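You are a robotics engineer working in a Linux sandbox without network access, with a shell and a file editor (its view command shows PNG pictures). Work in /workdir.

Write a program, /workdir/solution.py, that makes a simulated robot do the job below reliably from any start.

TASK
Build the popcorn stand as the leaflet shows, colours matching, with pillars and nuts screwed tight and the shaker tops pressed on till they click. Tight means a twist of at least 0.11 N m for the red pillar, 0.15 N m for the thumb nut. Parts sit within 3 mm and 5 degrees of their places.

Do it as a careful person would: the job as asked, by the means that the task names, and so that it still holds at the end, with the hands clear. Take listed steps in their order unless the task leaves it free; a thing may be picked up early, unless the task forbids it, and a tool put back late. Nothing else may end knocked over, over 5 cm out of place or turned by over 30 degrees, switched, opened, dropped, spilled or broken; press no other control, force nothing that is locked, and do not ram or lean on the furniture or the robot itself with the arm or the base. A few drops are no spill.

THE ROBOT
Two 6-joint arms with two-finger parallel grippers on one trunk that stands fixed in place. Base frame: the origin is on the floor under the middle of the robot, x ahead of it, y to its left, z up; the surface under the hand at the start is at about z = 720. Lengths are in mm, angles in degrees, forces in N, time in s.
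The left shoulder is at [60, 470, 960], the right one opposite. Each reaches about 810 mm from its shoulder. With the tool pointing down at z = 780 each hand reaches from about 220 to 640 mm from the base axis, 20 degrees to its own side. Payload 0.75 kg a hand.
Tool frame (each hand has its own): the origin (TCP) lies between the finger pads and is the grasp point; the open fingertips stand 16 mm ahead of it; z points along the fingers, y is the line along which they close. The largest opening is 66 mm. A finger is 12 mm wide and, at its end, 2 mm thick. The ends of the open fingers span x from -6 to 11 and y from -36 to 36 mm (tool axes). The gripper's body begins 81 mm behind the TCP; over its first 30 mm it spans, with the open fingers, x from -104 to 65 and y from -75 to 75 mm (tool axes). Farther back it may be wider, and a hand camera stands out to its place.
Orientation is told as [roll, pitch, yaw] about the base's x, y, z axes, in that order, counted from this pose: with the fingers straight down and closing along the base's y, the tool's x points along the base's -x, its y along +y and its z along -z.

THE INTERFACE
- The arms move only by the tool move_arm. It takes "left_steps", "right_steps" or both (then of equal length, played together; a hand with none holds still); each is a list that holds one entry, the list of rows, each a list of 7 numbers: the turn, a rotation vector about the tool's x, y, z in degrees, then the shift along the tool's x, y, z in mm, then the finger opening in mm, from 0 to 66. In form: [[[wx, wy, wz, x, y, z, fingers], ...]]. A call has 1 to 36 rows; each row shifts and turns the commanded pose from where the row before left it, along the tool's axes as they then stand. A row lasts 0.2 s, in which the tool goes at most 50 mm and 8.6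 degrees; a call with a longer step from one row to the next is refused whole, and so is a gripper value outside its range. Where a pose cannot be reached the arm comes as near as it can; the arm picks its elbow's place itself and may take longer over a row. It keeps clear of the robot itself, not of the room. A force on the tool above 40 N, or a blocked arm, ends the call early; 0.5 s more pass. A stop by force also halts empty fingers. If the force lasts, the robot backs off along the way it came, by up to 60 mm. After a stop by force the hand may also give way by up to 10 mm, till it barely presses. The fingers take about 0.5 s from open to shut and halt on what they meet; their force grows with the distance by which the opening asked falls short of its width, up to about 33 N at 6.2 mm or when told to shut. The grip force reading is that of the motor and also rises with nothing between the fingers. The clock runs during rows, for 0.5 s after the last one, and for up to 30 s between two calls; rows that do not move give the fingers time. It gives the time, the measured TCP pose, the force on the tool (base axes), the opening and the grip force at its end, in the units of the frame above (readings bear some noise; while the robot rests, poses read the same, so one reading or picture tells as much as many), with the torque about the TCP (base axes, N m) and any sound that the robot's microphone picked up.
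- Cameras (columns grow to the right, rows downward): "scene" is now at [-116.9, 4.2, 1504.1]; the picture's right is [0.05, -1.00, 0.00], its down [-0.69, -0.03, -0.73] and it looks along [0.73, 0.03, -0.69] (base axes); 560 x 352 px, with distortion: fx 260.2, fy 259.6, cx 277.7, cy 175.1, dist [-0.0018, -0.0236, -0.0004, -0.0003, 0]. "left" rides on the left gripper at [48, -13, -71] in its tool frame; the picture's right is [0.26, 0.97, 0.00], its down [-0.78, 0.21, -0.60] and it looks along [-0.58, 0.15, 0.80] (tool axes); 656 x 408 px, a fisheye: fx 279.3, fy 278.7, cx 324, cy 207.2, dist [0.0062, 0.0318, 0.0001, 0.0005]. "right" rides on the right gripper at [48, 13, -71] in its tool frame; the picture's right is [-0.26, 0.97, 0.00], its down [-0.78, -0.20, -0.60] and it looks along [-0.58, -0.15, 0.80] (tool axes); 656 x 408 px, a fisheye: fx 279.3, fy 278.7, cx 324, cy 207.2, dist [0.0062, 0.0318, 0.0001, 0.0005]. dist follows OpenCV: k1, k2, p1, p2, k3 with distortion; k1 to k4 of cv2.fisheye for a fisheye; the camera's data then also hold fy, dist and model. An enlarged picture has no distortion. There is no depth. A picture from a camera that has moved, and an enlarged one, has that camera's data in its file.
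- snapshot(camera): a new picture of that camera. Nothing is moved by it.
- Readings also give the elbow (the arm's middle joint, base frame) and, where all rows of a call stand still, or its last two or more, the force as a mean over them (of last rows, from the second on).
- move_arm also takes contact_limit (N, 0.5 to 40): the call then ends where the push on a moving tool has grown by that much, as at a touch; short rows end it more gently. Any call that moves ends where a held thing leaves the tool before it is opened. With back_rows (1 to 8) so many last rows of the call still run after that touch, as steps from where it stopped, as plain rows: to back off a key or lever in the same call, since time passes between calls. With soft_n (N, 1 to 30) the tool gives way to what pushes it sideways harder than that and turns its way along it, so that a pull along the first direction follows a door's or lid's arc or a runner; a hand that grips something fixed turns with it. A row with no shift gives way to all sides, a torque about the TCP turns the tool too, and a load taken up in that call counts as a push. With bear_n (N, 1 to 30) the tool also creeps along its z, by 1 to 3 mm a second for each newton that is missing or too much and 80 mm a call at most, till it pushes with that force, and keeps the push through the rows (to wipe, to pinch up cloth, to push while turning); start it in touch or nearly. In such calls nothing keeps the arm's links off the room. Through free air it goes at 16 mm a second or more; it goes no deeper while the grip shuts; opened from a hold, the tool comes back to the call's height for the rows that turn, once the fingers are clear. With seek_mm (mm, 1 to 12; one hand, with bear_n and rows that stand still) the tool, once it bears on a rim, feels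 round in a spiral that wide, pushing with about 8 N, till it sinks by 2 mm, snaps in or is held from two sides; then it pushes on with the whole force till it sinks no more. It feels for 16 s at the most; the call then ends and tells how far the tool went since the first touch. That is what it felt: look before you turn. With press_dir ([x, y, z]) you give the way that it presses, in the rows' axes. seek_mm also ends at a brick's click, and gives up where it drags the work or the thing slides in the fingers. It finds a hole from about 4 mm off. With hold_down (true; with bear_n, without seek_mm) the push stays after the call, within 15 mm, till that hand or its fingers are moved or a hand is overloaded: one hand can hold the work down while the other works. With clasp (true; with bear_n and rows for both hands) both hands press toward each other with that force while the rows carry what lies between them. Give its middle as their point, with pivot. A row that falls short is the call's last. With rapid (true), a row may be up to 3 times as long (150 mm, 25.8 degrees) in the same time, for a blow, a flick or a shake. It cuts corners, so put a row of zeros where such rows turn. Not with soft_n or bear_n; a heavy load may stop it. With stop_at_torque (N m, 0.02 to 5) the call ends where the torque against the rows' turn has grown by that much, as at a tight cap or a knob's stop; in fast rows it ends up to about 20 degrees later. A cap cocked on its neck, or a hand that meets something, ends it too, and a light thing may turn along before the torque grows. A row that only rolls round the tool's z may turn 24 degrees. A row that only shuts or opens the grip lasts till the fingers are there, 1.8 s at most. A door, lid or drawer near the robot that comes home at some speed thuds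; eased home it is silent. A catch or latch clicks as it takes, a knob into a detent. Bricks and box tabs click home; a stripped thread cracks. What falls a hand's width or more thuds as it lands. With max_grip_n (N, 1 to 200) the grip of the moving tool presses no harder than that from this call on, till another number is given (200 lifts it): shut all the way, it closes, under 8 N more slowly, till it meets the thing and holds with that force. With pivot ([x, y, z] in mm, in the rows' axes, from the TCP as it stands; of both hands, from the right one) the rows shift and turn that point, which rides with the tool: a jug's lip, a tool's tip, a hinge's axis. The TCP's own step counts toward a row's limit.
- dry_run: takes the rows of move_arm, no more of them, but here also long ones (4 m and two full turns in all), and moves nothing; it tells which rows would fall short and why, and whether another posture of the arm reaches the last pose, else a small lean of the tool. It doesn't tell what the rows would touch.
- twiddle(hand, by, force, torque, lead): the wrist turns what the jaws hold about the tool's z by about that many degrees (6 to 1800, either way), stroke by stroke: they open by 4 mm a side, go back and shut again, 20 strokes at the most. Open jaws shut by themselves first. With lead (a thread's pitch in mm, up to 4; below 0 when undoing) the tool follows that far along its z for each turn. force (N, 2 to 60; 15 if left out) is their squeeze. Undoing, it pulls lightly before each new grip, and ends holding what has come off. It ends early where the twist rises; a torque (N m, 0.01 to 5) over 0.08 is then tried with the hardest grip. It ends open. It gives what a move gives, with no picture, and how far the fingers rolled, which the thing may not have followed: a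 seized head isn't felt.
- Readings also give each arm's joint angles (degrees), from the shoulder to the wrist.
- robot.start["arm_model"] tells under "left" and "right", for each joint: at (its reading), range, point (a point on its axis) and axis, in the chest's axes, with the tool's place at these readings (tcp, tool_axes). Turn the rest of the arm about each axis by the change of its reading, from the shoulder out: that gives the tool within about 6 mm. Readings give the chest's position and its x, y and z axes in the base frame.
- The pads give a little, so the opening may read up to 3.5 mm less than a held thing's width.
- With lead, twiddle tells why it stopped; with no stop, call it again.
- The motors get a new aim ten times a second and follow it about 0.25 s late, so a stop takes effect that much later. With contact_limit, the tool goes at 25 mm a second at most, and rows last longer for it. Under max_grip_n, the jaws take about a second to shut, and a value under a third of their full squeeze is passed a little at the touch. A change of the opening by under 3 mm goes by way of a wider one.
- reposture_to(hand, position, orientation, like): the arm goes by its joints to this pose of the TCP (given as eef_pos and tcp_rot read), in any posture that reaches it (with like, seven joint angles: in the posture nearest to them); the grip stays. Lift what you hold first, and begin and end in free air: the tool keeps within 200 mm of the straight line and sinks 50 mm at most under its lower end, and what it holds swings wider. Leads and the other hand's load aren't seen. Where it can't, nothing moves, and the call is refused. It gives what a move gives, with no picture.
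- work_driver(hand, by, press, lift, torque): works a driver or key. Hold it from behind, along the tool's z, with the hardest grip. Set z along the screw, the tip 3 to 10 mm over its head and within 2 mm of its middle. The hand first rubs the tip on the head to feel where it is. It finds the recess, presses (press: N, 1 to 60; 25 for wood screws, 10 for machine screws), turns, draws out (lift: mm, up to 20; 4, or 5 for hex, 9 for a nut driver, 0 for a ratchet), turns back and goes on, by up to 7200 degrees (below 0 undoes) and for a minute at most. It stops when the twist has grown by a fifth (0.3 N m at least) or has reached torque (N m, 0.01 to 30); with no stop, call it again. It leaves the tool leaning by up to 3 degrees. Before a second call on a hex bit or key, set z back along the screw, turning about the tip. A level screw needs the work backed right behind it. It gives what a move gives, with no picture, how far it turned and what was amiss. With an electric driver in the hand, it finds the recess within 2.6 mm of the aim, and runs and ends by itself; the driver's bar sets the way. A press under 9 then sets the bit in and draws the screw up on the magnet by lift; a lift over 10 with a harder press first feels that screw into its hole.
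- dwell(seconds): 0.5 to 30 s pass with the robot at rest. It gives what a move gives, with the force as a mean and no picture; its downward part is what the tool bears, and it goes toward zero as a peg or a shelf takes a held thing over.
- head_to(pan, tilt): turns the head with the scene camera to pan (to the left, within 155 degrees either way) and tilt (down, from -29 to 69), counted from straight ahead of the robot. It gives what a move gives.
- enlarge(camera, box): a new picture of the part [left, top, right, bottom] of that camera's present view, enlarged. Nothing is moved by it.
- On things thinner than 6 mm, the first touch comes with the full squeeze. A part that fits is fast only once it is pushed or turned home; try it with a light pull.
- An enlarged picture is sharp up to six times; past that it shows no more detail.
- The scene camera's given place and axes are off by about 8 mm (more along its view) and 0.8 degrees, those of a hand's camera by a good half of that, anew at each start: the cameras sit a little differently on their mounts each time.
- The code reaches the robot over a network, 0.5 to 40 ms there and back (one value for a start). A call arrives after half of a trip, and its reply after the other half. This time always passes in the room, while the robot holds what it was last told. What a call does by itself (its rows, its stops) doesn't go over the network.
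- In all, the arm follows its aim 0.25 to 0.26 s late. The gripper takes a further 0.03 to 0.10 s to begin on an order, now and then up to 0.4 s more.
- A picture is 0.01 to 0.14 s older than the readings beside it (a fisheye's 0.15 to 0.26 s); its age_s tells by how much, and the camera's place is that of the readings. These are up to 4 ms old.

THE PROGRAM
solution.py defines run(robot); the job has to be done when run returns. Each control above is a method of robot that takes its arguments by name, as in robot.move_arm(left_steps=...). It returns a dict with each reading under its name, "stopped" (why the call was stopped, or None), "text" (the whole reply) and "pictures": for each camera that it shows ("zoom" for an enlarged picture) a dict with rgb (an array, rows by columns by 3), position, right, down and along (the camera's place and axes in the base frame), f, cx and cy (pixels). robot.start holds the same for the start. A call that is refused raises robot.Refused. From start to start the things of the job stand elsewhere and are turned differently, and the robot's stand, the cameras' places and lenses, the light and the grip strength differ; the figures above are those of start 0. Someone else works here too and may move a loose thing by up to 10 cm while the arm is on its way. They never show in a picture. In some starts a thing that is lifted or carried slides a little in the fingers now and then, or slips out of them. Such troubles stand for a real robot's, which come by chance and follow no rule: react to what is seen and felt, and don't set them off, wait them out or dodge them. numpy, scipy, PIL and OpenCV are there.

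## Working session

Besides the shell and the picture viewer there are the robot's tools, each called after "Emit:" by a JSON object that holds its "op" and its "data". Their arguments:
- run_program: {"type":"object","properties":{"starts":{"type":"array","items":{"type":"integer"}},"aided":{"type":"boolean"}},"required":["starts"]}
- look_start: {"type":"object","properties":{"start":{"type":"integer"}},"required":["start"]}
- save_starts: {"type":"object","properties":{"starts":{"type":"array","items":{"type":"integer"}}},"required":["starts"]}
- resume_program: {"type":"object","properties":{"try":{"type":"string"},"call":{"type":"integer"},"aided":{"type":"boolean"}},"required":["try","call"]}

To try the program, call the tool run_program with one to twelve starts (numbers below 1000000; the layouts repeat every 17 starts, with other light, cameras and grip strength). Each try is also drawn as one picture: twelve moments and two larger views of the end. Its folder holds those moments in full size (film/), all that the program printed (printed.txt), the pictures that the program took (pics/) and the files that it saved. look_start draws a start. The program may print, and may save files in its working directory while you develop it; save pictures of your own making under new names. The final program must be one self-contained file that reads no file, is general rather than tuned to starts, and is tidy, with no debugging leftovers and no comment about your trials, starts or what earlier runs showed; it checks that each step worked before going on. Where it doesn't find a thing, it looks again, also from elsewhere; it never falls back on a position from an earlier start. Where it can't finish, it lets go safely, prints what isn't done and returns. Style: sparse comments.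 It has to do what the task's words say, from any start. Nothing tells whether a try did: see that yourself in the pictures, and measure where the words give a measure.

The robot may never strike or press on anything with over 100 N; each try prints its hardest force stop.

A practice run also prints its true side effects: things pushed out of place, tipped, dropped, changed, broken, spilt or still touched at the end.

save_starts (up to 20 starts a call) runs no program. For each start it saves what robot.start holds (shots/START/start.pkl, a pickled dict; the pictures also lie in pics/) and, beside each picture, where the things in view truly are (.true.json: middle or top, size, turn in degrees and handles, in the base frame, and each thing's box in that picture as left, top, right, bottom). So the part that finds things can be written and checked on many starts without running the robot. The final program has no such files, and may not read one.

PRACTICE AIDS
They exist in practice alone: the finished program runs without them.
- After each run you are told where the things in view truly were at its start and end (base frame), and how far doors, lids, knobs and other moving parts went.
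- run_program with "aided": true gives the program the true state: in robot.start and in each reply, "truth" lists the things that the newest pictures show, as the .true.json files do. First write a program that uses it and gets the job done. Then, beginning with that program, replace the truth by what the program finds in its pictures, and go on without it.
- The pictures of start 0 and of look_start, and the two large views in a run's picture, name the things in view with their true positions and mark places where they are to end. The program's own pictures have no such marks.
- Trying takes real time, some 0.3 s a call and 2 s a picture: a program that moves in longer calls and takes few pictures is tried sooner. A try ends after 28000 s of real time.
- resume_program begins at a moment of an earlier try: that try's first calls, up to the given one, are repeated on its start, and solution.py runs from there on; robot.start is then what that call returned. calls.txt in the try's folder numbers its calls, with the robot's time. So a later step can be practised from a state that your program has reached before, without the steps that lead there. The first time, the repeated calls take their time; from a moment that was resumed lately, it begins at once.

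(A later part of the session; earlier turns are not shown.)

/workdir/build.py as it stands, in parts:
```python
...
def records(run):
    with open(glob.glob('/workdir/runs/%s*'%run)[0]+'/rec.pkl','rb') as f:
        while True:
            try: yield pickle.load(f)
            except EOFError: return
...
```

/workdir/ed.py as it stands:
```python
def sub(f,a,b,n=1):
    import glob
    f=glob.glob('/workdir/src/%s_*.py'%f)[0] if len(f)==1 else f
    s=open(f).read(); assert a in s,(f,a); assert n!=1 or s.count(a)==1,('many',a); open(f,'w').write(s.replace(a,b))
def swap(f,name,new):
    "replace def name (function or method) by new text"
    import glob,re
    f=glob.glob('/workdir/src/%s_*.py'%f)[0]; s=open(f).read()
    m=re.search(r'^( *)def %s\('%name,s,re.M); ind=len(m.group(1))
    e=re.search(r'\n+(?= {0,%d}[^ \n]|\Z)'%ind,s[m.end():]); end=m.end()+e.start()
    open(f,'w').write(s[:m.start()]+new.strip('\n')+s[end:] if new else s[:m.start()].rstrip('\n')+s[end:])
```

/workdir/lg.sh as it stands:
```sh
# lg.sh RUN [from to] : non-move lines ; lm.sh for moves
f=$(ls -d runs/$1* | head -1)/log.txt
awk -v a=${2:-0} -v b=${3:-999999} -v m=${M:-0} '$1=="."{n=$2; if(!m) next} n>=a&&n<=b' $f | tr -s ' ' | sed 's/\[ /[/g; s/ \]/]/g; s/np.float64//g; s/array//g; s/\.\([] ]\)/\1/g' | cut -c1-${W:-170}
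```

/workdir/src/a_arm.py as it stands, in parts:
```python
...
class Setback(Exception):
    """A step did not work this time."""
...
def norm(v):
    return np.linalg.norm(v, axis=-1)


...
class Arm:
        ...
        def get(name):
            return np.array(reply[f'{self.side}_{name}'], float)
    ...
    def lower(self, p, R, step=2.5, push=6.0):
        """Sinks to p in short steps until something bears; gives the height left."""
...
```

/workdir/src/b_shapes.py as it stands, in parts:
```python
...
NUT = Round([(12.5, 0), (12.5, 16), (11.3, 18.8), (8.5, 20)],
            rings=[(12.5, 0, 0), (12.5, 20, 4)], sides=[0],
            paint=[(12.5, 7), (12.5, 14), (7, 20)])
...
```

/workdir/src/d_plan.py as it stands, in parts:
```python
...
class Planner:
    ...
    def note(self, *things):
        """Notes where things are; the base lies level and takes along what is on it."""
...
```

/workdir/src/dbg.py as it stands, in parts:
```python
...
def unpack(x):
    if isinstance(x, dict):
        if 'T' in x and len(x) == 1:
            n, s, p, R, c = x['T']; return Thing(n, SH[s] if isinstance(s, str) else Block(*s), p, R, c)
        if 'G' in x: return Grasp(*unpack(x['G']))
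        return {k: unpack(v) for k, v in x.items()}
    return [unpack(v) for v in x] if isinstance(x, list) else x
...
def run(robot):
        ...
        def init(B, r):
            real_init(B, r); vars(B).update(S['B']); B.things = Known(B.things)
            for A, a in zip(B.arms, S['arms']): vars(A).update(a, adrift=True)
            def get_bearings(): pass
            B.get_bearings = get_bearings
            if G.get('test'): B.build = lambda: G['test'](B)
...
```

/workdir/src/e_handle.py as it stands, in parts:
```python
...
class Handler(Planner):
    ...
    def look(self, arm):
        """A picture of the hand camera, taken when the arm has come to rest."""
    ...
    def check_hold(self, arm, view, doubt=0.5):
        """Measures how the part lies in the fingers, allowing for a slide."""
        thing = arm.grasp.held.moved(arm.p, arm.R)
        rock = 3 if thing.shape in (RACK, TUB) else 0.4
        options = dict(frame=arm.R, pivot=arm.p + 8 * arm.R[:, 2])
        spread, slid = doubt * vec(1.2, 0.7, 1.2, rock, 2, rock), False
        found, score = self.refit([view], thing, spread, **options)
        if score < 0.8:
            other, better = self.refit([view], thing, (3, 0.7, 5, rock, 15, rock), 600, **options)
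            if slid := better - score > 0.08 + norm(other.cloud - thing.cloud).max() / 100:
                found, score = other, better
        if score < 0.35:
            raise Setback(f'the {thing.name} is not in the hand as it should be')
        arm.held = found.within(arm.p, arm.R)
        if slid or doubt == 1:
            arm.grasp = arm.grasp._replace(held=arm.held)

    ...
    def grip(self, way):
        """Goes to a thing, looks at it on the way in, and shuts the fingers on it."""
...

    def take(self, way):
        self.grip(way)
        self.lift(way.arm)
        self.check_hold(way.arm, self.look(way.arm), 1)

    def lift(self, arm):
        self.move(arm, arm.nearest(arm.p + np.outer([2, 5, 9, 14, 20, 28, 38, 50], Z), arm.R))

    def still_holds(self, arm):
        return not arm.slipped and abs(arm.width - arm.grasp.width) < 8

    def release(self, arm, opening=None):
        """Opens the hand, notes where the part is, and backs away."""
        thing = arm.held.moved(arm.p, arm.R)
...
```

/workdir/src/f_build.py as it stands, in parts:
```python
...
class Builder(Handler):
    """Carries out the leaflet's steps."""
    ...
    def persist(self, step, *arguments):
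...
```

View /workdir/v/a.png

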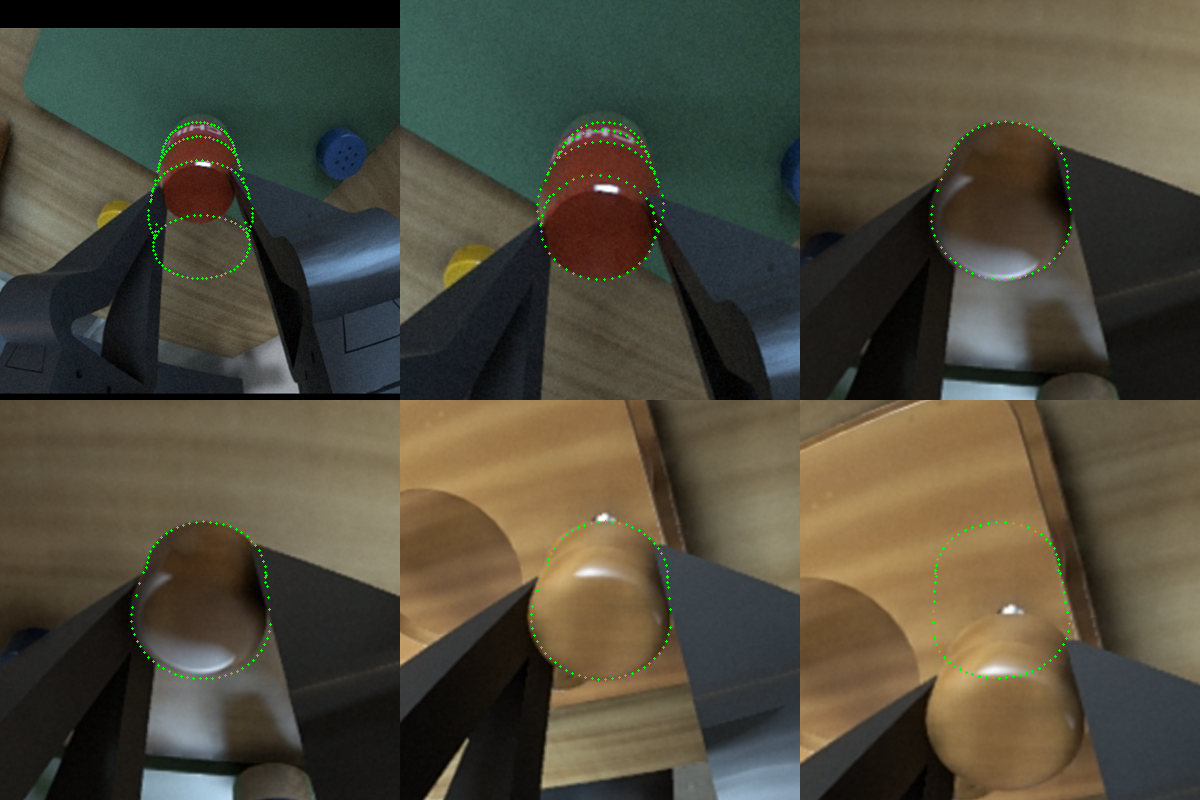

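```bash
cd /workdir && export OMP_NUM_THREADS=1; cat > tq4.py <<'EOF'
from lib import *
from collections import defaultdict
S=defaultdict(list); W=defaultdict(list); D=defaultdict(list)
for d in sorted(glob.glob('runs/04[23]_*')+glob.glob('runs/05[02]_*')):
    if d.endswith('1067'): continue
    rs=[unpack(r) for r in records(d[5:])]; best={}; w0=None; first={}
    V={r['n']:r for r in rs if r['kind']=='view'}; lifted=None
    for r in rs:
        if r['kind']=='fit' and r['who']!='spot':
            k=(r['n'],r['who'],r['thing'].name.split()[-1])
            if r['who']=='sight' and k in best: continue
            best[k]=max(best.get(k,0),r['score'])
            if r['who']=='check_hold' and lifted and r['n']-lifted<6:
                if k not in first or r['score']-first[k][1]>0.08+norm(r['found'].cloud-r['thing'].cloud).max()/100:
                    first[k]=((r['found'].middle-r['thing'].middle)@V[r['views'][0]['V']]['R'][:,2],r['score'])
        if r['kind']=='fit' and r['who']=='grip': name=r['thing'].name.split()[-1]
        if r['kind']=='move':
            if r['who']==['fingers','grip']: w0=r['width']
            if r['who']==['lift','take']: W[name].append(r['width']-w0); lifted=r['n']
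    for k,v in best.items(): S[k[1:]].append((round(float(v),2),d[-4:]+':'+str(k[0])))
    for k,v in first.items(): D[k[2]].append(v[0])
for k,v in sorted(S.items()):
    v.sort()
    if v[0][0]<0.56: print(*k,len(v),'median',v[len(v)//2][0],*['%.2f@%s'%x for x in v[:5]])
for k,v in W.items(): print(k,len(v),'dw',np.sort(v)[:4],np.sort(v)[-2:],'dz',np.sort(D[k])[-4:])
EOF
python tq4.py
```

```text
check_hold nut 339 median 0.93 0.36@1105:750 0.44@1105:793 0.45@1076:672 0.46@1065:770 0.51@1061:680
check_hold shaker 468 median 0.84 0.29@1076:1075 0.47@1076:1079 0.50@1108:1281 0.57@1073:1105 0.62@1046:1172
check_hold tub 443 median 0.83 0.55@1052:975 0.57@1060:988 0.62@1107:1091 0.63@1117:866 0.64@1108:1027
grip nut 269 median 0.94 0.09@1060:719 0.32@1053:705 0.38@1053:709 0.47@1106:451 0.70@1073:714
grip pillar 253 median 0.82 0.50@1057:346 0.54@1107:330 0.57@1040:333 0.57@1115:383 0.61@1080:363
grip shaker 368 median 0.79 0.15@1046:97 0.41@1052:1215 0.45@1108:1134 0.46@1040:1136 0.53@1052:1211
grip top 351 median 0.91 0.21@1081:1233 0.38@1081:1225 0.43@1107:101 0.57@1081:1212 0.57@1081:1220
grip tub 329 median 0.84 0.13@1080:1033 0.61@1114:976 0.67@1065:1044 0.68@1073:1024 0.69@1060:979
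on_seat top 160 median 0.87 0.49@1074:1448 0.71@1049:1247 0.72@1038:1147 0.72@1052:1502 0.72@1070:1182
regrip nut 685 median 0.89 0.52@1073:786 0.53@1065:835 0.53@1073:752 0.53@1115:735 0.54@1065:853
sight base 1708 median 0.72 0.49@1052:1509 0.51@1060:1404 0.52@1115:1162 0.52@1115:1238 0.53@1049:1191
sight rack 707 median 0.77 0.48@1073:1037 0.49@1121:1045 0.51@1051:555 0.51@1073:1060 0.51@1108:1123
sight shaker 388 median 0.76 0.00@1073:1354 0.00@1074:1448 0.00@1081:1421 0.00@1084:1438 0.00@1107:1425
top 169 dw [-0.4  0.   0.   0. ] [0.7 0.8] dz [3.23 4.79 4.86 5.87]
nut 127 dw [0. 0. 0. 0.] [0.  0.1] dz [1.74 2.32 3.85 4.09]
pillar 124 dw [0. 0. 0. 0.] [0. 0.] dz [1.34 1.34 2.27 3.63]
rack 39 dw [-0.1 -0.1  0.   0. ] [0. 0.] dz [0.46 0.49 0.54 0.58]
sign 44 dw [-0.1  0.   0.   0. ] [0. 0.] dz [1.65 1.73 2.43 3.53]
tub 164 dw [-0.8 -0.3 -0.3 -0.2] [0.3 0.4] dz [2.46 4.16 7.59 7.75]
shaker 177 dw [-36.4  -7.   -0.3  -0.3] [0.  1.2] dz [13.35 13.65 16.78 17.86]
```

```bash
cd /workdir && export OMP_NUM_THREADS=1 && python - <<'EOF'
from ed import *
swap('e', 'take', '''    def take(self, way):
        """Grips and lifts a thing, but sets it back at once if it is slipping out."""
        self.grip(way)
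        arm, name = way.arm, way.thing.name
        p, R = arm.p, arm.R
        self.lift(arm)
        if 2 < arm.width < arm.grasp.width - 3:
            arm.lower(p, R, push=4.5)
            self.release(arm)
            self.note(self.parts[name])
            raise Setback(f'the {name} is slipping out of the fingers')
        self.check_hold(arm, self.look(arm), 1)
''')
sub('e', '''        if score < 0.35:
            raise Setback(f'the {thing.name} is not in the hand''', '''        # A nut hardly stands out from the wood behind it.
        if score < (0.22 if thing.shape is NUT else 0.35):
            raise Setback(f'the {thing.name} is not in the hand''')
EOF
grep -n "STEP" runs/052_start1108/log.txt | tail -8; python build.py dev most=25 "from=052_start1108:red shaker" "until=blue top"
```

```text
1460:STEP 1195 t 1476.9 real 1640 mount yellow shaker
1509:STEP 1231 t 1516.3 real 1677 mount red shaker
1581:STEP 1286 t 1581.8 real 1732 mount red shaker
1719:STEP 1390 t 1713.9 real 1884 mount blue top
1781:STEP 1432 t 1756.6 real 1931 mount yellow top
1840:STEP 1475 t 1798.0 real 1977 mount red top
1902:STEP 1522 t 1846.5 real 2028 review
1949:STEP 1525 t 1849.4 real 2037 retire
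resume at call 1231
2311 lines
```

Emit:
{"op": "resume_program", "data": {"try": "052_start1108", "call": 1231}}

```text
start 1108: the program ran to its end; ended at 1525 s after 13 calls; force stops 0; side effects: none; picture: runs/053_start1108/film.png
truly, at the start (base frame, mm): popcorn stand base middle [509.0, -5.0, 736.0], turned -97.0 degrees; tub rack middle [558.0, 295.0, 749.0], turned -90.0 degrees; popcorn sign middle [658.0, 295.0, 775.0], turned -90.0 degrees; blue striped popcorn tub middle [463.0, -295.0, 772.0], turned -126.0 degrees; salt shaker middle [770.0, -264.0, 753.0], turned -21.0 degrees; yellow striped popcorn tub middle [597.0, -220.0, 772.0], turned 23.0 degrees; cheese shaker middle [613.0, -344.0, 762.0], turned 126.0 degrees; red striped popcorn tub middle [732.0, -504.0, 763.0], turned -148.0 degrees; chilli shaker middle [649.0, -84.0, 753.0], turned 103.0 degrees; red pillar middle [517.0, 463.0, 733.0], turned 178.0 degrees; thumb nut middle [368.0, 416.0, 730.0], turned -97.0 degrees; red pillar middle [371.0, 166.0, 751.0], turned 53.0 degrees; blue shaker top middle [420.0, -211.0, 737.0], turned -177.0 degrees; yellow shaker top middle [332.0, -95.0, 728.0], turned -14.0 degrees; red shaker top middle [420.0, -433.0, 734.0], turned -44.0 degrees; green parts board middle [550.0, -305.0, 724.0], turned -90.0 degrees
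truly, at the end (base frame, mm): popcorn stand base middle [310.0, -33.0, 736.0], turned -95.0 degrees; tub rack middle [340.0, -37.0, 788.0], turned -95.0 degrees; popcorn sign middle [374.0, -40.0, 820.0], turned -95.0 degrees; blue striped popcorn tub middle [339.0, 30.0, 783.0], turned -94.0 degrees; salt shaker middle [263.0, 37.0, 765.0], turned 83.0 degrees; yellow striped popcorn tub middle [332.0, -37.0, 783.0], turned 57.0 degrees; cheese shaker middle [257.0, -28.0, 765.0], turned 171.0 degrees; red striped popcorn tub middle [327.0, -101.0, 783.0], turned -151.0 degrees; chilli shaker middle [649.0, -84.0, 753.0], turned 103.0 degrees; thumb nut middle [342.0, 83.0, 802.0], turned -110.0 degrees; red pillar middle [322.0, -154.0, 771.0], turned -55.0 degrees; thumb nut middle [322.0, -154.0, 802.0], turned -148.0 degrees; blue shaker top middle [513.0, -406.0, 737.0], turned 154.0 degrees; yellow shaker top middle [348.0, -300.0, 728.0], turned -34.0 degrees; red shaker top middle [420.0, -433.0, 734.0], turned -44.0 degrees
, line 2191, in build
    self.persist(self.place_base)
    ~~~~~~~~~~~~^^^^^^^^^^^^^^^^^
  File "solution.py", line 2181, in persist
    return step(*arguments)
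  File "solution.py", line 1876, in place_base
    if self.cleared[thing.name] < 3
       ~~~~~~~~~~~~^^^^^^^^^^^^
KeyError: 'red shaker'

t 1525.0 []
```

```bash
cd /workdir && export OMP_NUM_THREADS=1 && sed -i "s/B.things = Known(B.things)$/B.things = Known(B.things); B.cleared = Counter(B.cleared); B.pressed = Counter(B.pressed)/" src/dbg.py && printf "\ndef test(B):\n    B.persist(B.mount, 'red shaker')\n" > t8.py && python build.py dev most=25 "from=052_start1108:red shaker" test=t8.py
```

```text
resume at call 1231
2315 lines
```

Emit:
{"op": "resume_program", "data": {"try": "052_start1108", "call": 1231}}

```text
start 1108: the program ran to its end; ended at 1597 s after 71 calls; force stops 0; side effects: none; picture: runs/054_start1108/film.png
truly, at the start (base frame, mm): popcorn stand base middle [509.0, -5.0, 736.0], turned -97.0 degrees; tub rack middle [558.0, 295.0, 749.0], turned -90.0 degrees; popcorn sign middle [658.0, 295.0, 775.0], turned -90.0 degrees; blue striped popcorn tub middle [463.0, -295.0, 772.0], turned -126.0 degrees; salt shaker middle [770.0, -264.0, 753.0], turned -21.0 degrees; yellow striped popcorn tub middle [597.0, -220.0, 772.0], turned 23.0 degrees; cheese shaker middle [613.0, -344.0, 762.0], turned 126.0 degrees; red striped popcorn tub middle [732.0, -504.0, 763.0], turned -148.0 degrees; chilli shaker middle [649.0, -84.0, 753.0], turned 103.0 degrees; red pillar middle [517.0, 463.0, 733.0], turned 178.0 degrees; thumb nut middle [368.0, 416.0, 730.0], turned -97.0 degrees; red pillar middle [371.0, 166.0, 751.0], turned 53.0 degrees; blue shaker top middle [420.0, -211.0, 737.0], turned -177.0 degrees; yellow shaker top middle [332.0, -95.0, 728.0], turned -14.0 degrees; red shaker top middle [420.0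, -433.0, 734.0], turned -44.0 degrees; green parts board middle [550.0, -305.0, 724.0], turned -90.0 degrees
truly, at the end (base frame, mm): popcorn stand base middle [310.0, -33.0, 736.0], turned -95.0 degrees; tub rack middle [340.0, -37.0, 788.0], turned -95.0 degrees; popcorn sign middle [374.0, -40.0, 820.0], turned -95.0 degrees; blue striped popcorn tub middle [339.0, 30.0, 783.0], turned -94.0 degrees; salt shaker middle [263.0, 37.0, 765.0], turned 83.0 degrees; yellow striped popcorn tub middle [332.0, -37.0, 783.0], turned 57.0 degrees; cheese shaker middle [257.0, -28.0, 765.0], turned 171.0 degrees; red striped popcorn tub middle [327.0, -101.0, 783.0], turned -151.0 degrees; chilli shaker middle [252.0, -94.0, 765.0], turned 92.0 degrees; red pillar middle [342.0, 83.0, 771.0], turned 173.0 degrees; thumb nut middle [342.0, 83.0, 802.0], turned -110.0 degrees; red pillar middle [322.0, -154.0, 771.0], turned -55.0 degrees; thumb nut middle [322.0, -154.0, 802.0], turned -148.0 degrees; blue shaker top middle [513.0, -406.0, 737.0], turned 154.0 degrees; yellow shaker top middle [348.0, -300.0, 728.0], turned -34.0 degrees; red shaker top middle [420.0, -433.0, 734.0], turned -44.0 degrees
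t 1597.0 []
```

```bash
cd /workdir && M=1 W=150 bash lg.sh 054_start1108 | grep "lift\|check_hold\|shift"
```

```text
 shift red shaker ('right', (2.2), ([445., -320., 762]), 0)
  1246 r lift<take 9 t 1537.7 p [640.9 -91.5 805.9] z [31.8 17.9] q6 9 F [7.9 5.3 -5.5] T [0.08 -0.13 -0.01] w 36.6 27.6 
 fit 1248 check_hold red shaker 0.69 d [0.8 0.7 -0.1] r [-0.6 1.3 -0] 
 fit 1248 check_hold red shaker 0.68 d [0.9 0.8 -0.1] r [-0.6 1.3 -0] 
 fit 1251 check_hold red shaker 0.79 d [-0.3 0.8 -0.8] r [0.9 0.1 0] 
 fit 1251 check_hold red shaker 0.77 d [-0.4 0.9 -0.8] r [1 0.2 0] 
  1273 r lift<take 9 t 1568.1 p [443.6 -316.5 822.4] z [-0.4 0.2] q6 152 F [1.6 0.2 -6.3] T [0.12 -0.16 -0.02] w 36.7 27.5 
 fit 1275 check_hold red shaker 0.73 d [0.3 -0.2 0.5] r [-0.7 0.6 0] 
 fit 1275 check_hold red shaker 0.35 d [0.4 0.9 -16.6] r [-12.3 10.3 0.1] 
 fit 1278 check_hold red shaker 0.82 d [0.1 0.2 0.4] r [-0.2 -0.3 -0] 
 fit 1281 check_hold red shaker 0.78 d [0.2 -0 0.2] r [0.1 0.5 -0] 
 fit 1281 check_hold red shaker 0.79 d [0.3 0 0.1] r [0.1 0.8 -0] 
```

```bash
cd /workdir && export OMP_NUM_THREADS=1 && cat > t8.py <<'EOF'

def test(B):
    lift, lower, n = B.lift, B.right.lower, [0]
    def fake_lift(arm):
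        lift(arm); n[0] += 1
        if n[0] == 2:
            arm.grasp = arm.grasp._replace(width=arm.grasp.width + 7)
            def deep(p, R, **k):
                del arm.lower
                return lower(p - 32 * Z, R, **k)
            arm.lower = deep
    Builder.lift = lambda self, arm: fake_lift(arm)
    B.persist(B.mount, 'red shaker')
EOF
python build.py dev most=25 "from=052_start1108:red shaker" test=t8.py
```

```text
resume at call 1231
2325 lines
```

Emit:
{"op": "resume_program", "data": {"try": "052_start1108", "call": 1231}}

```text
start 1108: the program ran to its end; ended at 1635 s after 112 calls; force stops 0; side effects: none; picture: runs/055_start1108/film.png
truly, at the start (base frame, mm): popcorn stand base middle [509.0, -5.0, 736.0], turned -97.0 degrees; tub rack middle [558.0, 295.0, 749.0], turned -90.0 degrees; popcorn sign middle [658.0, 295.0, 775.0], turned -90.0 degrees; blue striped popcorn tub middle [463.0, -295.0, 772.0], turned -126.0 degrees; salt shaker middle [770.0, -264.0, 753.0], turned -21.0 degrees; yellow striped popcorn tub middle [597.0, -220.0, 772.0], turned 23.0 degrees; cheese shaker middle [613.0, -344.0, 762.0], turned 126.0 degrees; red striped popcorn tub middle [732.0, -504.0, 763.0], turned -148.0 degrees; chilli shaker middle [649.0, -84.0, 753.0], turned 103.0 degrees; red pillar middle [517.0, 463.0, 733.0], turned 178.0 degrees; thumb nut middle [368.0, 416.0, 730.0], turned -97.0 degrees; red pillar middle [371.0, 166.0, 751.0], turned 53.0 degrees; blue shaker top middle [420.0, -211.0, 737.0], turned -177.0 degrees; yellow shaker top middle [332.0, -95.0, 728.0], turned -14.0 degrees; red shaker top middle [420.0, -433.0, 734.0], turned -44.0 degrees; green parts board middle [550.0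, -305.0, 724.0], turned -90.0 degrees
truly, at the end (base frame, mm): popcorn stand base middle [310.0, -33.0, 736.0], turned -95.0 degrees; tub rack middle [340.0, -37.0, 788.0], turned -95.0 degrees; popcorn sign middle [374.0, -40.0, 820.0], turned -95.0 degrees; blue striped popcorn tub middle [339.0, 30.0, 783.0], turned -94.0 degrees; salt shaker middle [263.0, 37.0, 765.0], turned 83.0 degrees; yellow striped popcorn tub middle [332.0, -37.0, 783.0], turned 57.0 degrees; cheese shaker middle [257.0, -28.0, 765.0], turned 171.0 degrees; red striped popcorn tub middle [327.0, -101.0, 783.0], turned -151.0 degrees; chilli shaker middle [252.0, -95.0, 765.0], turned 57.0 degrees; red pillar middle [342.0, 83.0, 771.0], turned 173.0 degrees; thumb nut middle [342.0, 83.0, 802.0], turned -110.0 degrees; red pillar middle [322.0, -154.0, 771.0], turned -55.0 degrees; thumb nut middle [322.0, -154.0, 802.0], turned -148.0 degrees; blue shaker top middle [513.0, -406.0, 737.0], turned 154.0 degrees; yellow shaker top middle [348.0, -300.0, 728.0], turned -34.0 degrees; red shaker top middle [420.0, -433.0, 734.0], turned -44.0 degrees
t 1634.9 ['1298 the red shaker is slipping out of the fingers']
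```

```bash
cd /workdir && M=1 W=130 bash lg.sh 055_start1108 1272 1312 | awk 'NR<5 || NR>17'
```

```text
  1272 r fingers<grip 2 t 1564.0 p [446.5 -317.3 805.4] z [-0 -0.2] q6 151 F [1.4 1.3 2.9] T [-0.04 0.16 -0.04] w 57.6 0.1 
  1273 r slide<grip 4 t 1565.4 p [446.4 -317.4 775.5] z [-0 -0.2] q6 151 F [0.1 0.6 3.4] T [-0.09 0.19 0.01] w 57.6 0.1 
  1274 r fingers<grip 2 t 1567.0 p [445.8 -317.4 774.9] z [-0.1 -0.1] q6 152 F [0.4 0.5 4.6] T [0.06 0.05 -0.02] w 36.6 27.2 
  1275 r lift<fake_lift 9 t 1569.3 p [445.5 -317.4 824.2] z [-0.1 0] q6 152 F [0.7 -0.5 -7.4] T [0.13 -0.2 -0.03] w 36.6 26.5 
  1289 r lower<deep 1 t 1579.3 p [445.9 -317.6 785.3] z [-0 -0.2] q6 152 F [1.1 0.7 2.4] T [-0.04 0.17 0] w 36.6 27.2 
  1290 r lower<deep 1 t 1580.1 p [445.4 -317.6 782.5] z [-0.1 -0.2] q6 152 F [0.9 -0.5 2] T [-0.06 0.17 -0.04] w 36.6 27.0 
  1291 r lower<deep 1 t 1580.8 p [446 -317.6 779.9] z [0 -0.1] q6 152 F [-4.5 -0.6 2] T [-0.11 0.18 0.03] w 36.6 27.1 
  1292 r lower<deep 1 t 1581.5 p [445.3 -318 777.8] z [-0.2 -0.2] q6 152 F [-6.3 -2.1 2.6] T [-0.12 0.16 0.04] w 36.6 27.0 
  1293 r lower<deep 1 t 1582.2 p [447.2 -317.2 776.5] z [0.3 -0] q6 152 F [0.7 -0.7 3] T [-0.08 0.13 0.03] w 36.6 27.2 
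  1294 r lower<deep 1 t 1582.9 p [446.4 -317.6 774.9] z [0.1 -0.1] q6 152 F [-0.7 -1.7 8.2] T [0.03 0.05 -0.01] w 36.6 27.3 
  1295 r lower<deep 1 t 1583.6 p [446.6 -317.6 774.7] z [0.1 -0.1] q6 152 F [-0.1 -1.5 15.9] T [-0.07 0.41 -0.01] w 36.6 26.6 
  1296 r let_go<release 1 t 1584.6 p [446.5 -317.6 775.2] z [0 -0.1] q6 151 F [0.8 0.4 -1] T [-0.02 0.17 -0.05] w 36.6 27.1 
  1297 r fingers<let_go 2 t 1585.7 p [447.7 -317.5 775.2] z [0.4 0] q6 151 F [2.3 0.4 -0.1] T [-0.02 0.16 -0.05] w 57.6 0.0 
  1298 r withdraw<release 6 t 1587.4 p [447.7 -316.9 829.8] z [0.3 0] q6 151 F [0.3 -1.1 -5.5] T [0.02 -0.14 0.04] w 57.6 0.1 
SETBACK 1298 the red shaker is slipping out of the fingers
  1299 r let_go<recover 1 t 1588.1 p [447.8 -317 829.9] z [0.3 0] q6 151 F [2.4 0.7 -1.2] T [0.04 0.11 -0.04] w 57.6 0.2 
  1300 r fingers<let_go 2 t 1589.2 p [448.1 -317 829.8] z [0.4 -0] q6 151 F [2.1 1.7 -1.4] T [0 0.18 -0.04] w 65.6 0.1 
  1301 r withdraw<recover 6 t 1590.9 p [447.2 -316.8 884.3] z [0.6 0.1] q6 151 F [0 0.3 -4.8] T [0.15 -0.15 -0.03] w 65.6 0.1 
STEP 1301 t 1590.9 real 78 mount red shaker
  1303 r travel<go 9 t 1594.1 p [292.6 -54.5 919.1] z [2.1 17.3] q6 156 F [1.4 1.1 -3.9] T [-0.09 0.07 0.05] w 65.6 0.1 
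  1304 r look<look_at 1 t 1594.8 p [292.8 -53.8 919.8] z [2.2 17.4] q6 156 F [1.6 0.6 -3.7] T [-0.02 0.06 0.02] w 65.6 0.1 
 fit 1305 spot base 0.66 d [0.5 0.5 -0.1] r [-0.2 0.5 -0.1] 
 spot 1305 base 0.66 [304.2 -38 729.9] tilt 0 
  1306 r travel<go 8 t 1597.5 p [398.5 -285.3 890.3] z [13.5 -4] q6 125 F [6.7 5.3 -1.2] T [0 0.04 -0.05] w 65.6 0.2 
  1307 r look<look_at 1 t 1598.2 p [398.4 -285.4 890.2] z [13.5 -4] q6 125 F [7.4 4.4 -2.5] T [0.04 0.05 -0.06] w 65.6 0.1 
 fit 1308 spot red shaker 0.69 d [2.5 -0.6 -0] r [0.9 -0.1 -0] 
 spot 1308 red shaker 0.70 [448.9 -318.2 762.3] tilt 1 
 fit 1308 spot red top 0.79 d [2.7 -1.1 -0.4] r [-0.2 -1.1 -0.6] 
 fit 1308 spot red top 0.44 d [3.1 -0.4 0.6] r [-6.2 0.1 -0] 
 fit 1308 spot red top 0.51 d [1.7 7.4 -0.7] r [-4.6 -0.5 -0] 
 fit 1308 spot red top 0.80 d [2.8 -2 -0.3] r [2.1 -1.4 -0] 
 spot 1308 red top 0.80 [412.9 -440.3 733.7] tilt 22 
 fit 1308 spot yellow top 0.80 d [1.8 0.1 0.7] r [-0.3 -0 0] 
 spot 1308 yellow top 0.80 [340.4 -305.1 728.9] tilt 1 
 fit 1308 spot blue top 0.90 d [1.4 0.8 -0.6] r [0.2 -0.3 0] 
 spot 1308 blue top 0.90 [506.2 -412 736.9] tilt 1 
  1309 r travel<go 6 t 1600.3 p [446.6 -321.5 837.5] z [-0.3 1] q6 120 F [-1.9 -0.9 2.4] T [-0.1 0.2 0.06] w 65.6 0.0 
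  1310 r look<grip 1 t 1601.0 p [446.6 -321.5 837.5] z [-0.3 1] q6 120 F [-3.3 0.6 2.7] T [-0.09 0.14 0.07] w 65.6 0.0 
 fit 1311 grip red shaker 0.72 d [-1.1 0.6 1.4] r [-0.3 -0.4 -0] 
 fit 1311 spot red top 0.87 d [-1.8 0.3 -0.8] r [0.9 0.7 -0.1] 
 fit 1311 spot red top 0.51 d [-0.7 1.5 0] r [-6.1 1.4 -0] 
 fit 1311 spot red top 0.45 d [1.9 8.4 -1.3] r [-4 1.7 -0] 
 fit 1311 spot red top 0.87 d [-1.9 -0.2 -0.6] r [1.6 -2.5 -0.8] 
 spot 1311 red top 0.87 [411.2 -440 733.9] tilt 23 
 fit 1311 spot yellow top 0.83 d [-1.3 -0 -1] r [-0 0.3 -0] 
 spot 1311 yellow top 0.83 [339.2 -305.1 727.9] tilt 1 
  1312 r slide<grip 3 t 1602.4 p [447.6 -316.7 805.3] z [-0.2 0.2] q6 121 F [1.3 1.1 3.2] T [-0.01 0.19 -0.02] w 65.6 0.1 
```

```bash
cd /workdir && export OMP_NUM_THREADS=1 && python build.py final && python lint.py; wc -l solution.py; awk 'length>100' solution.py | wc -l; grep -n "print(" solution.py; grep -n -i -E "log\(|open\(|imwrite|pickle|truth|debug" solution.py | head -20; diff final_050.py solution.py
```

```text
long lines []
2199 lines
unused def run
unused global run
2199 solution.py
0
2195:        print(f'Stopped because {setback}. Not mounted: {missing}.')
2197:        print(f'The {name} is in its place, but {doubt}.')
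681:        self.image = cv2.transform(np.log(blur(np.float32(self.rgb), 0.7) + 8), mix)
569a570
> LEANS = {NUT: 30, TOP: 20}
580a582,584
>     def turned(self, R):
>         return self.at(self.middle - R @ self.shape.middle, R)
> 
918a923,927
> def above_floor(thing, known):
>     """The share of a thing that is not sunk into what it rests on."""
>     return (floor_under(thing.cloud, known) - thing.cloud[:, 2] <= 4).mean()
> 
> 
976,979c985,988
<             for floor in floors_near(pose, known):
<                 sight = pose.middle - views[0].eye
<                 guess = pose.at(pose.p + sight * (rested(pose, floor).p - pose.p)[2] / sight[2])
<                 found, score = fit(guess, views, leeway(pose, known, 3), known, tries=80)
---
>             for stance in stances(pose, known):
>                 sight, rise = pose.middle - views[0].eye, (stance.middle - pose.middle)[2]
>                 guess = stance.at(stance.p + rise * (sight / sight[2] - Z))
>                 found, score = fit(guess, views, leeway(stance, known, 3), known, tries=80)
982d990
<                 sunk = (floor_under(found.cloud, known) - found.cloud[:, 2] > 4).mean()
984c992
<                 score *= odds * min(1.5 * colour, 1) * min(2 * share, 1) * (1 - sunk)
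---
>                 score *= odds * min(1.5 * colour, 1) * min(2 * share, 1) * above_floor(found, known)
994,996c1002,1014
< def floors_near(thing, known):
<     ring = raised(circle(0, 0, thing.shape.radius + 3, 12), 0)
<     return np.unique(floor_under(thing.middle + ring, known))
---
> def stances(thing, known):
>     """The poses in which a round part may rest there; a low one can lean on a board's edge."""
>     ring = raised(circle(0, 0, thing.shape.radius + 3, 24), 0)
>     floors = floor_under(thing.middle + ring, known)
>     poses = [rested(thing, floor) for floor in np.unique(floors)]
>     if len(poses) > 1 and thing.shape in LEANS:
>         lean = rot(LEANS[thing.shape] * np.cross(unit(floors @ ring), Z))
>         poses.append(rested(thing.turned(lean), floors.min()))
>     return poses
> 
> 
> def may_lean(thing, known):
>     return thing.shape in LEANS and len(stances(thing, known)) > 1
1003c1021
<     lean = 1 if len(floors_near(thing, known)) == 1 else 14 if thing.shape.top < 30 else 4
---
>     lean = 1 if len(stances(thing, known)) == 1 else 4
1516c1534,1536
<             found, score = self.refit(views, thing, leeway(thing, known, 4), 150)
---
>             poses = stances(thing.turned(np.eye(3)), known) if may_lean(thing, known) else []
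>             fits = [self.refit(views, at, leeway(at, known, 4), 150) for at in (thing, *poses)]
>             found, score = max(fits, key=lambda f: f[1] * above_floor(f[0], known))
1571a1592,1593
>         if may_lean(thing, self.others()):
>             slant, count = 36, 2
1616c1638,1639
<         if score < 0.35:
---
>         # A nut hardly stands out from the wood behind it.
>         if score < (0.22 if thing.shape is NUT else 0.35):
1676a1700
>         """Grips and lifts a thing, but sets it back at once if it is slipping out."""
1678,1679c1702,1710
<         self.lift(way.arm)
<         self.check_hold(way.arm, self.look(way.arm), 1)
---
>         arm, name = way.arm, way.thing.name
>         p, R = arm.p, arm.R
>         self.lift(arm)
>         if 2 < arm.width < arm.grasp.width - 3:
>             arm.lower(p, R, push=4.5)
>             self.release(arm)
>             self.note(self.parts[name])
>             raise Setback(f'the {name} is slipping out of the fingers')
>         self.check_hold(arm, self.look(arm), 1)
```

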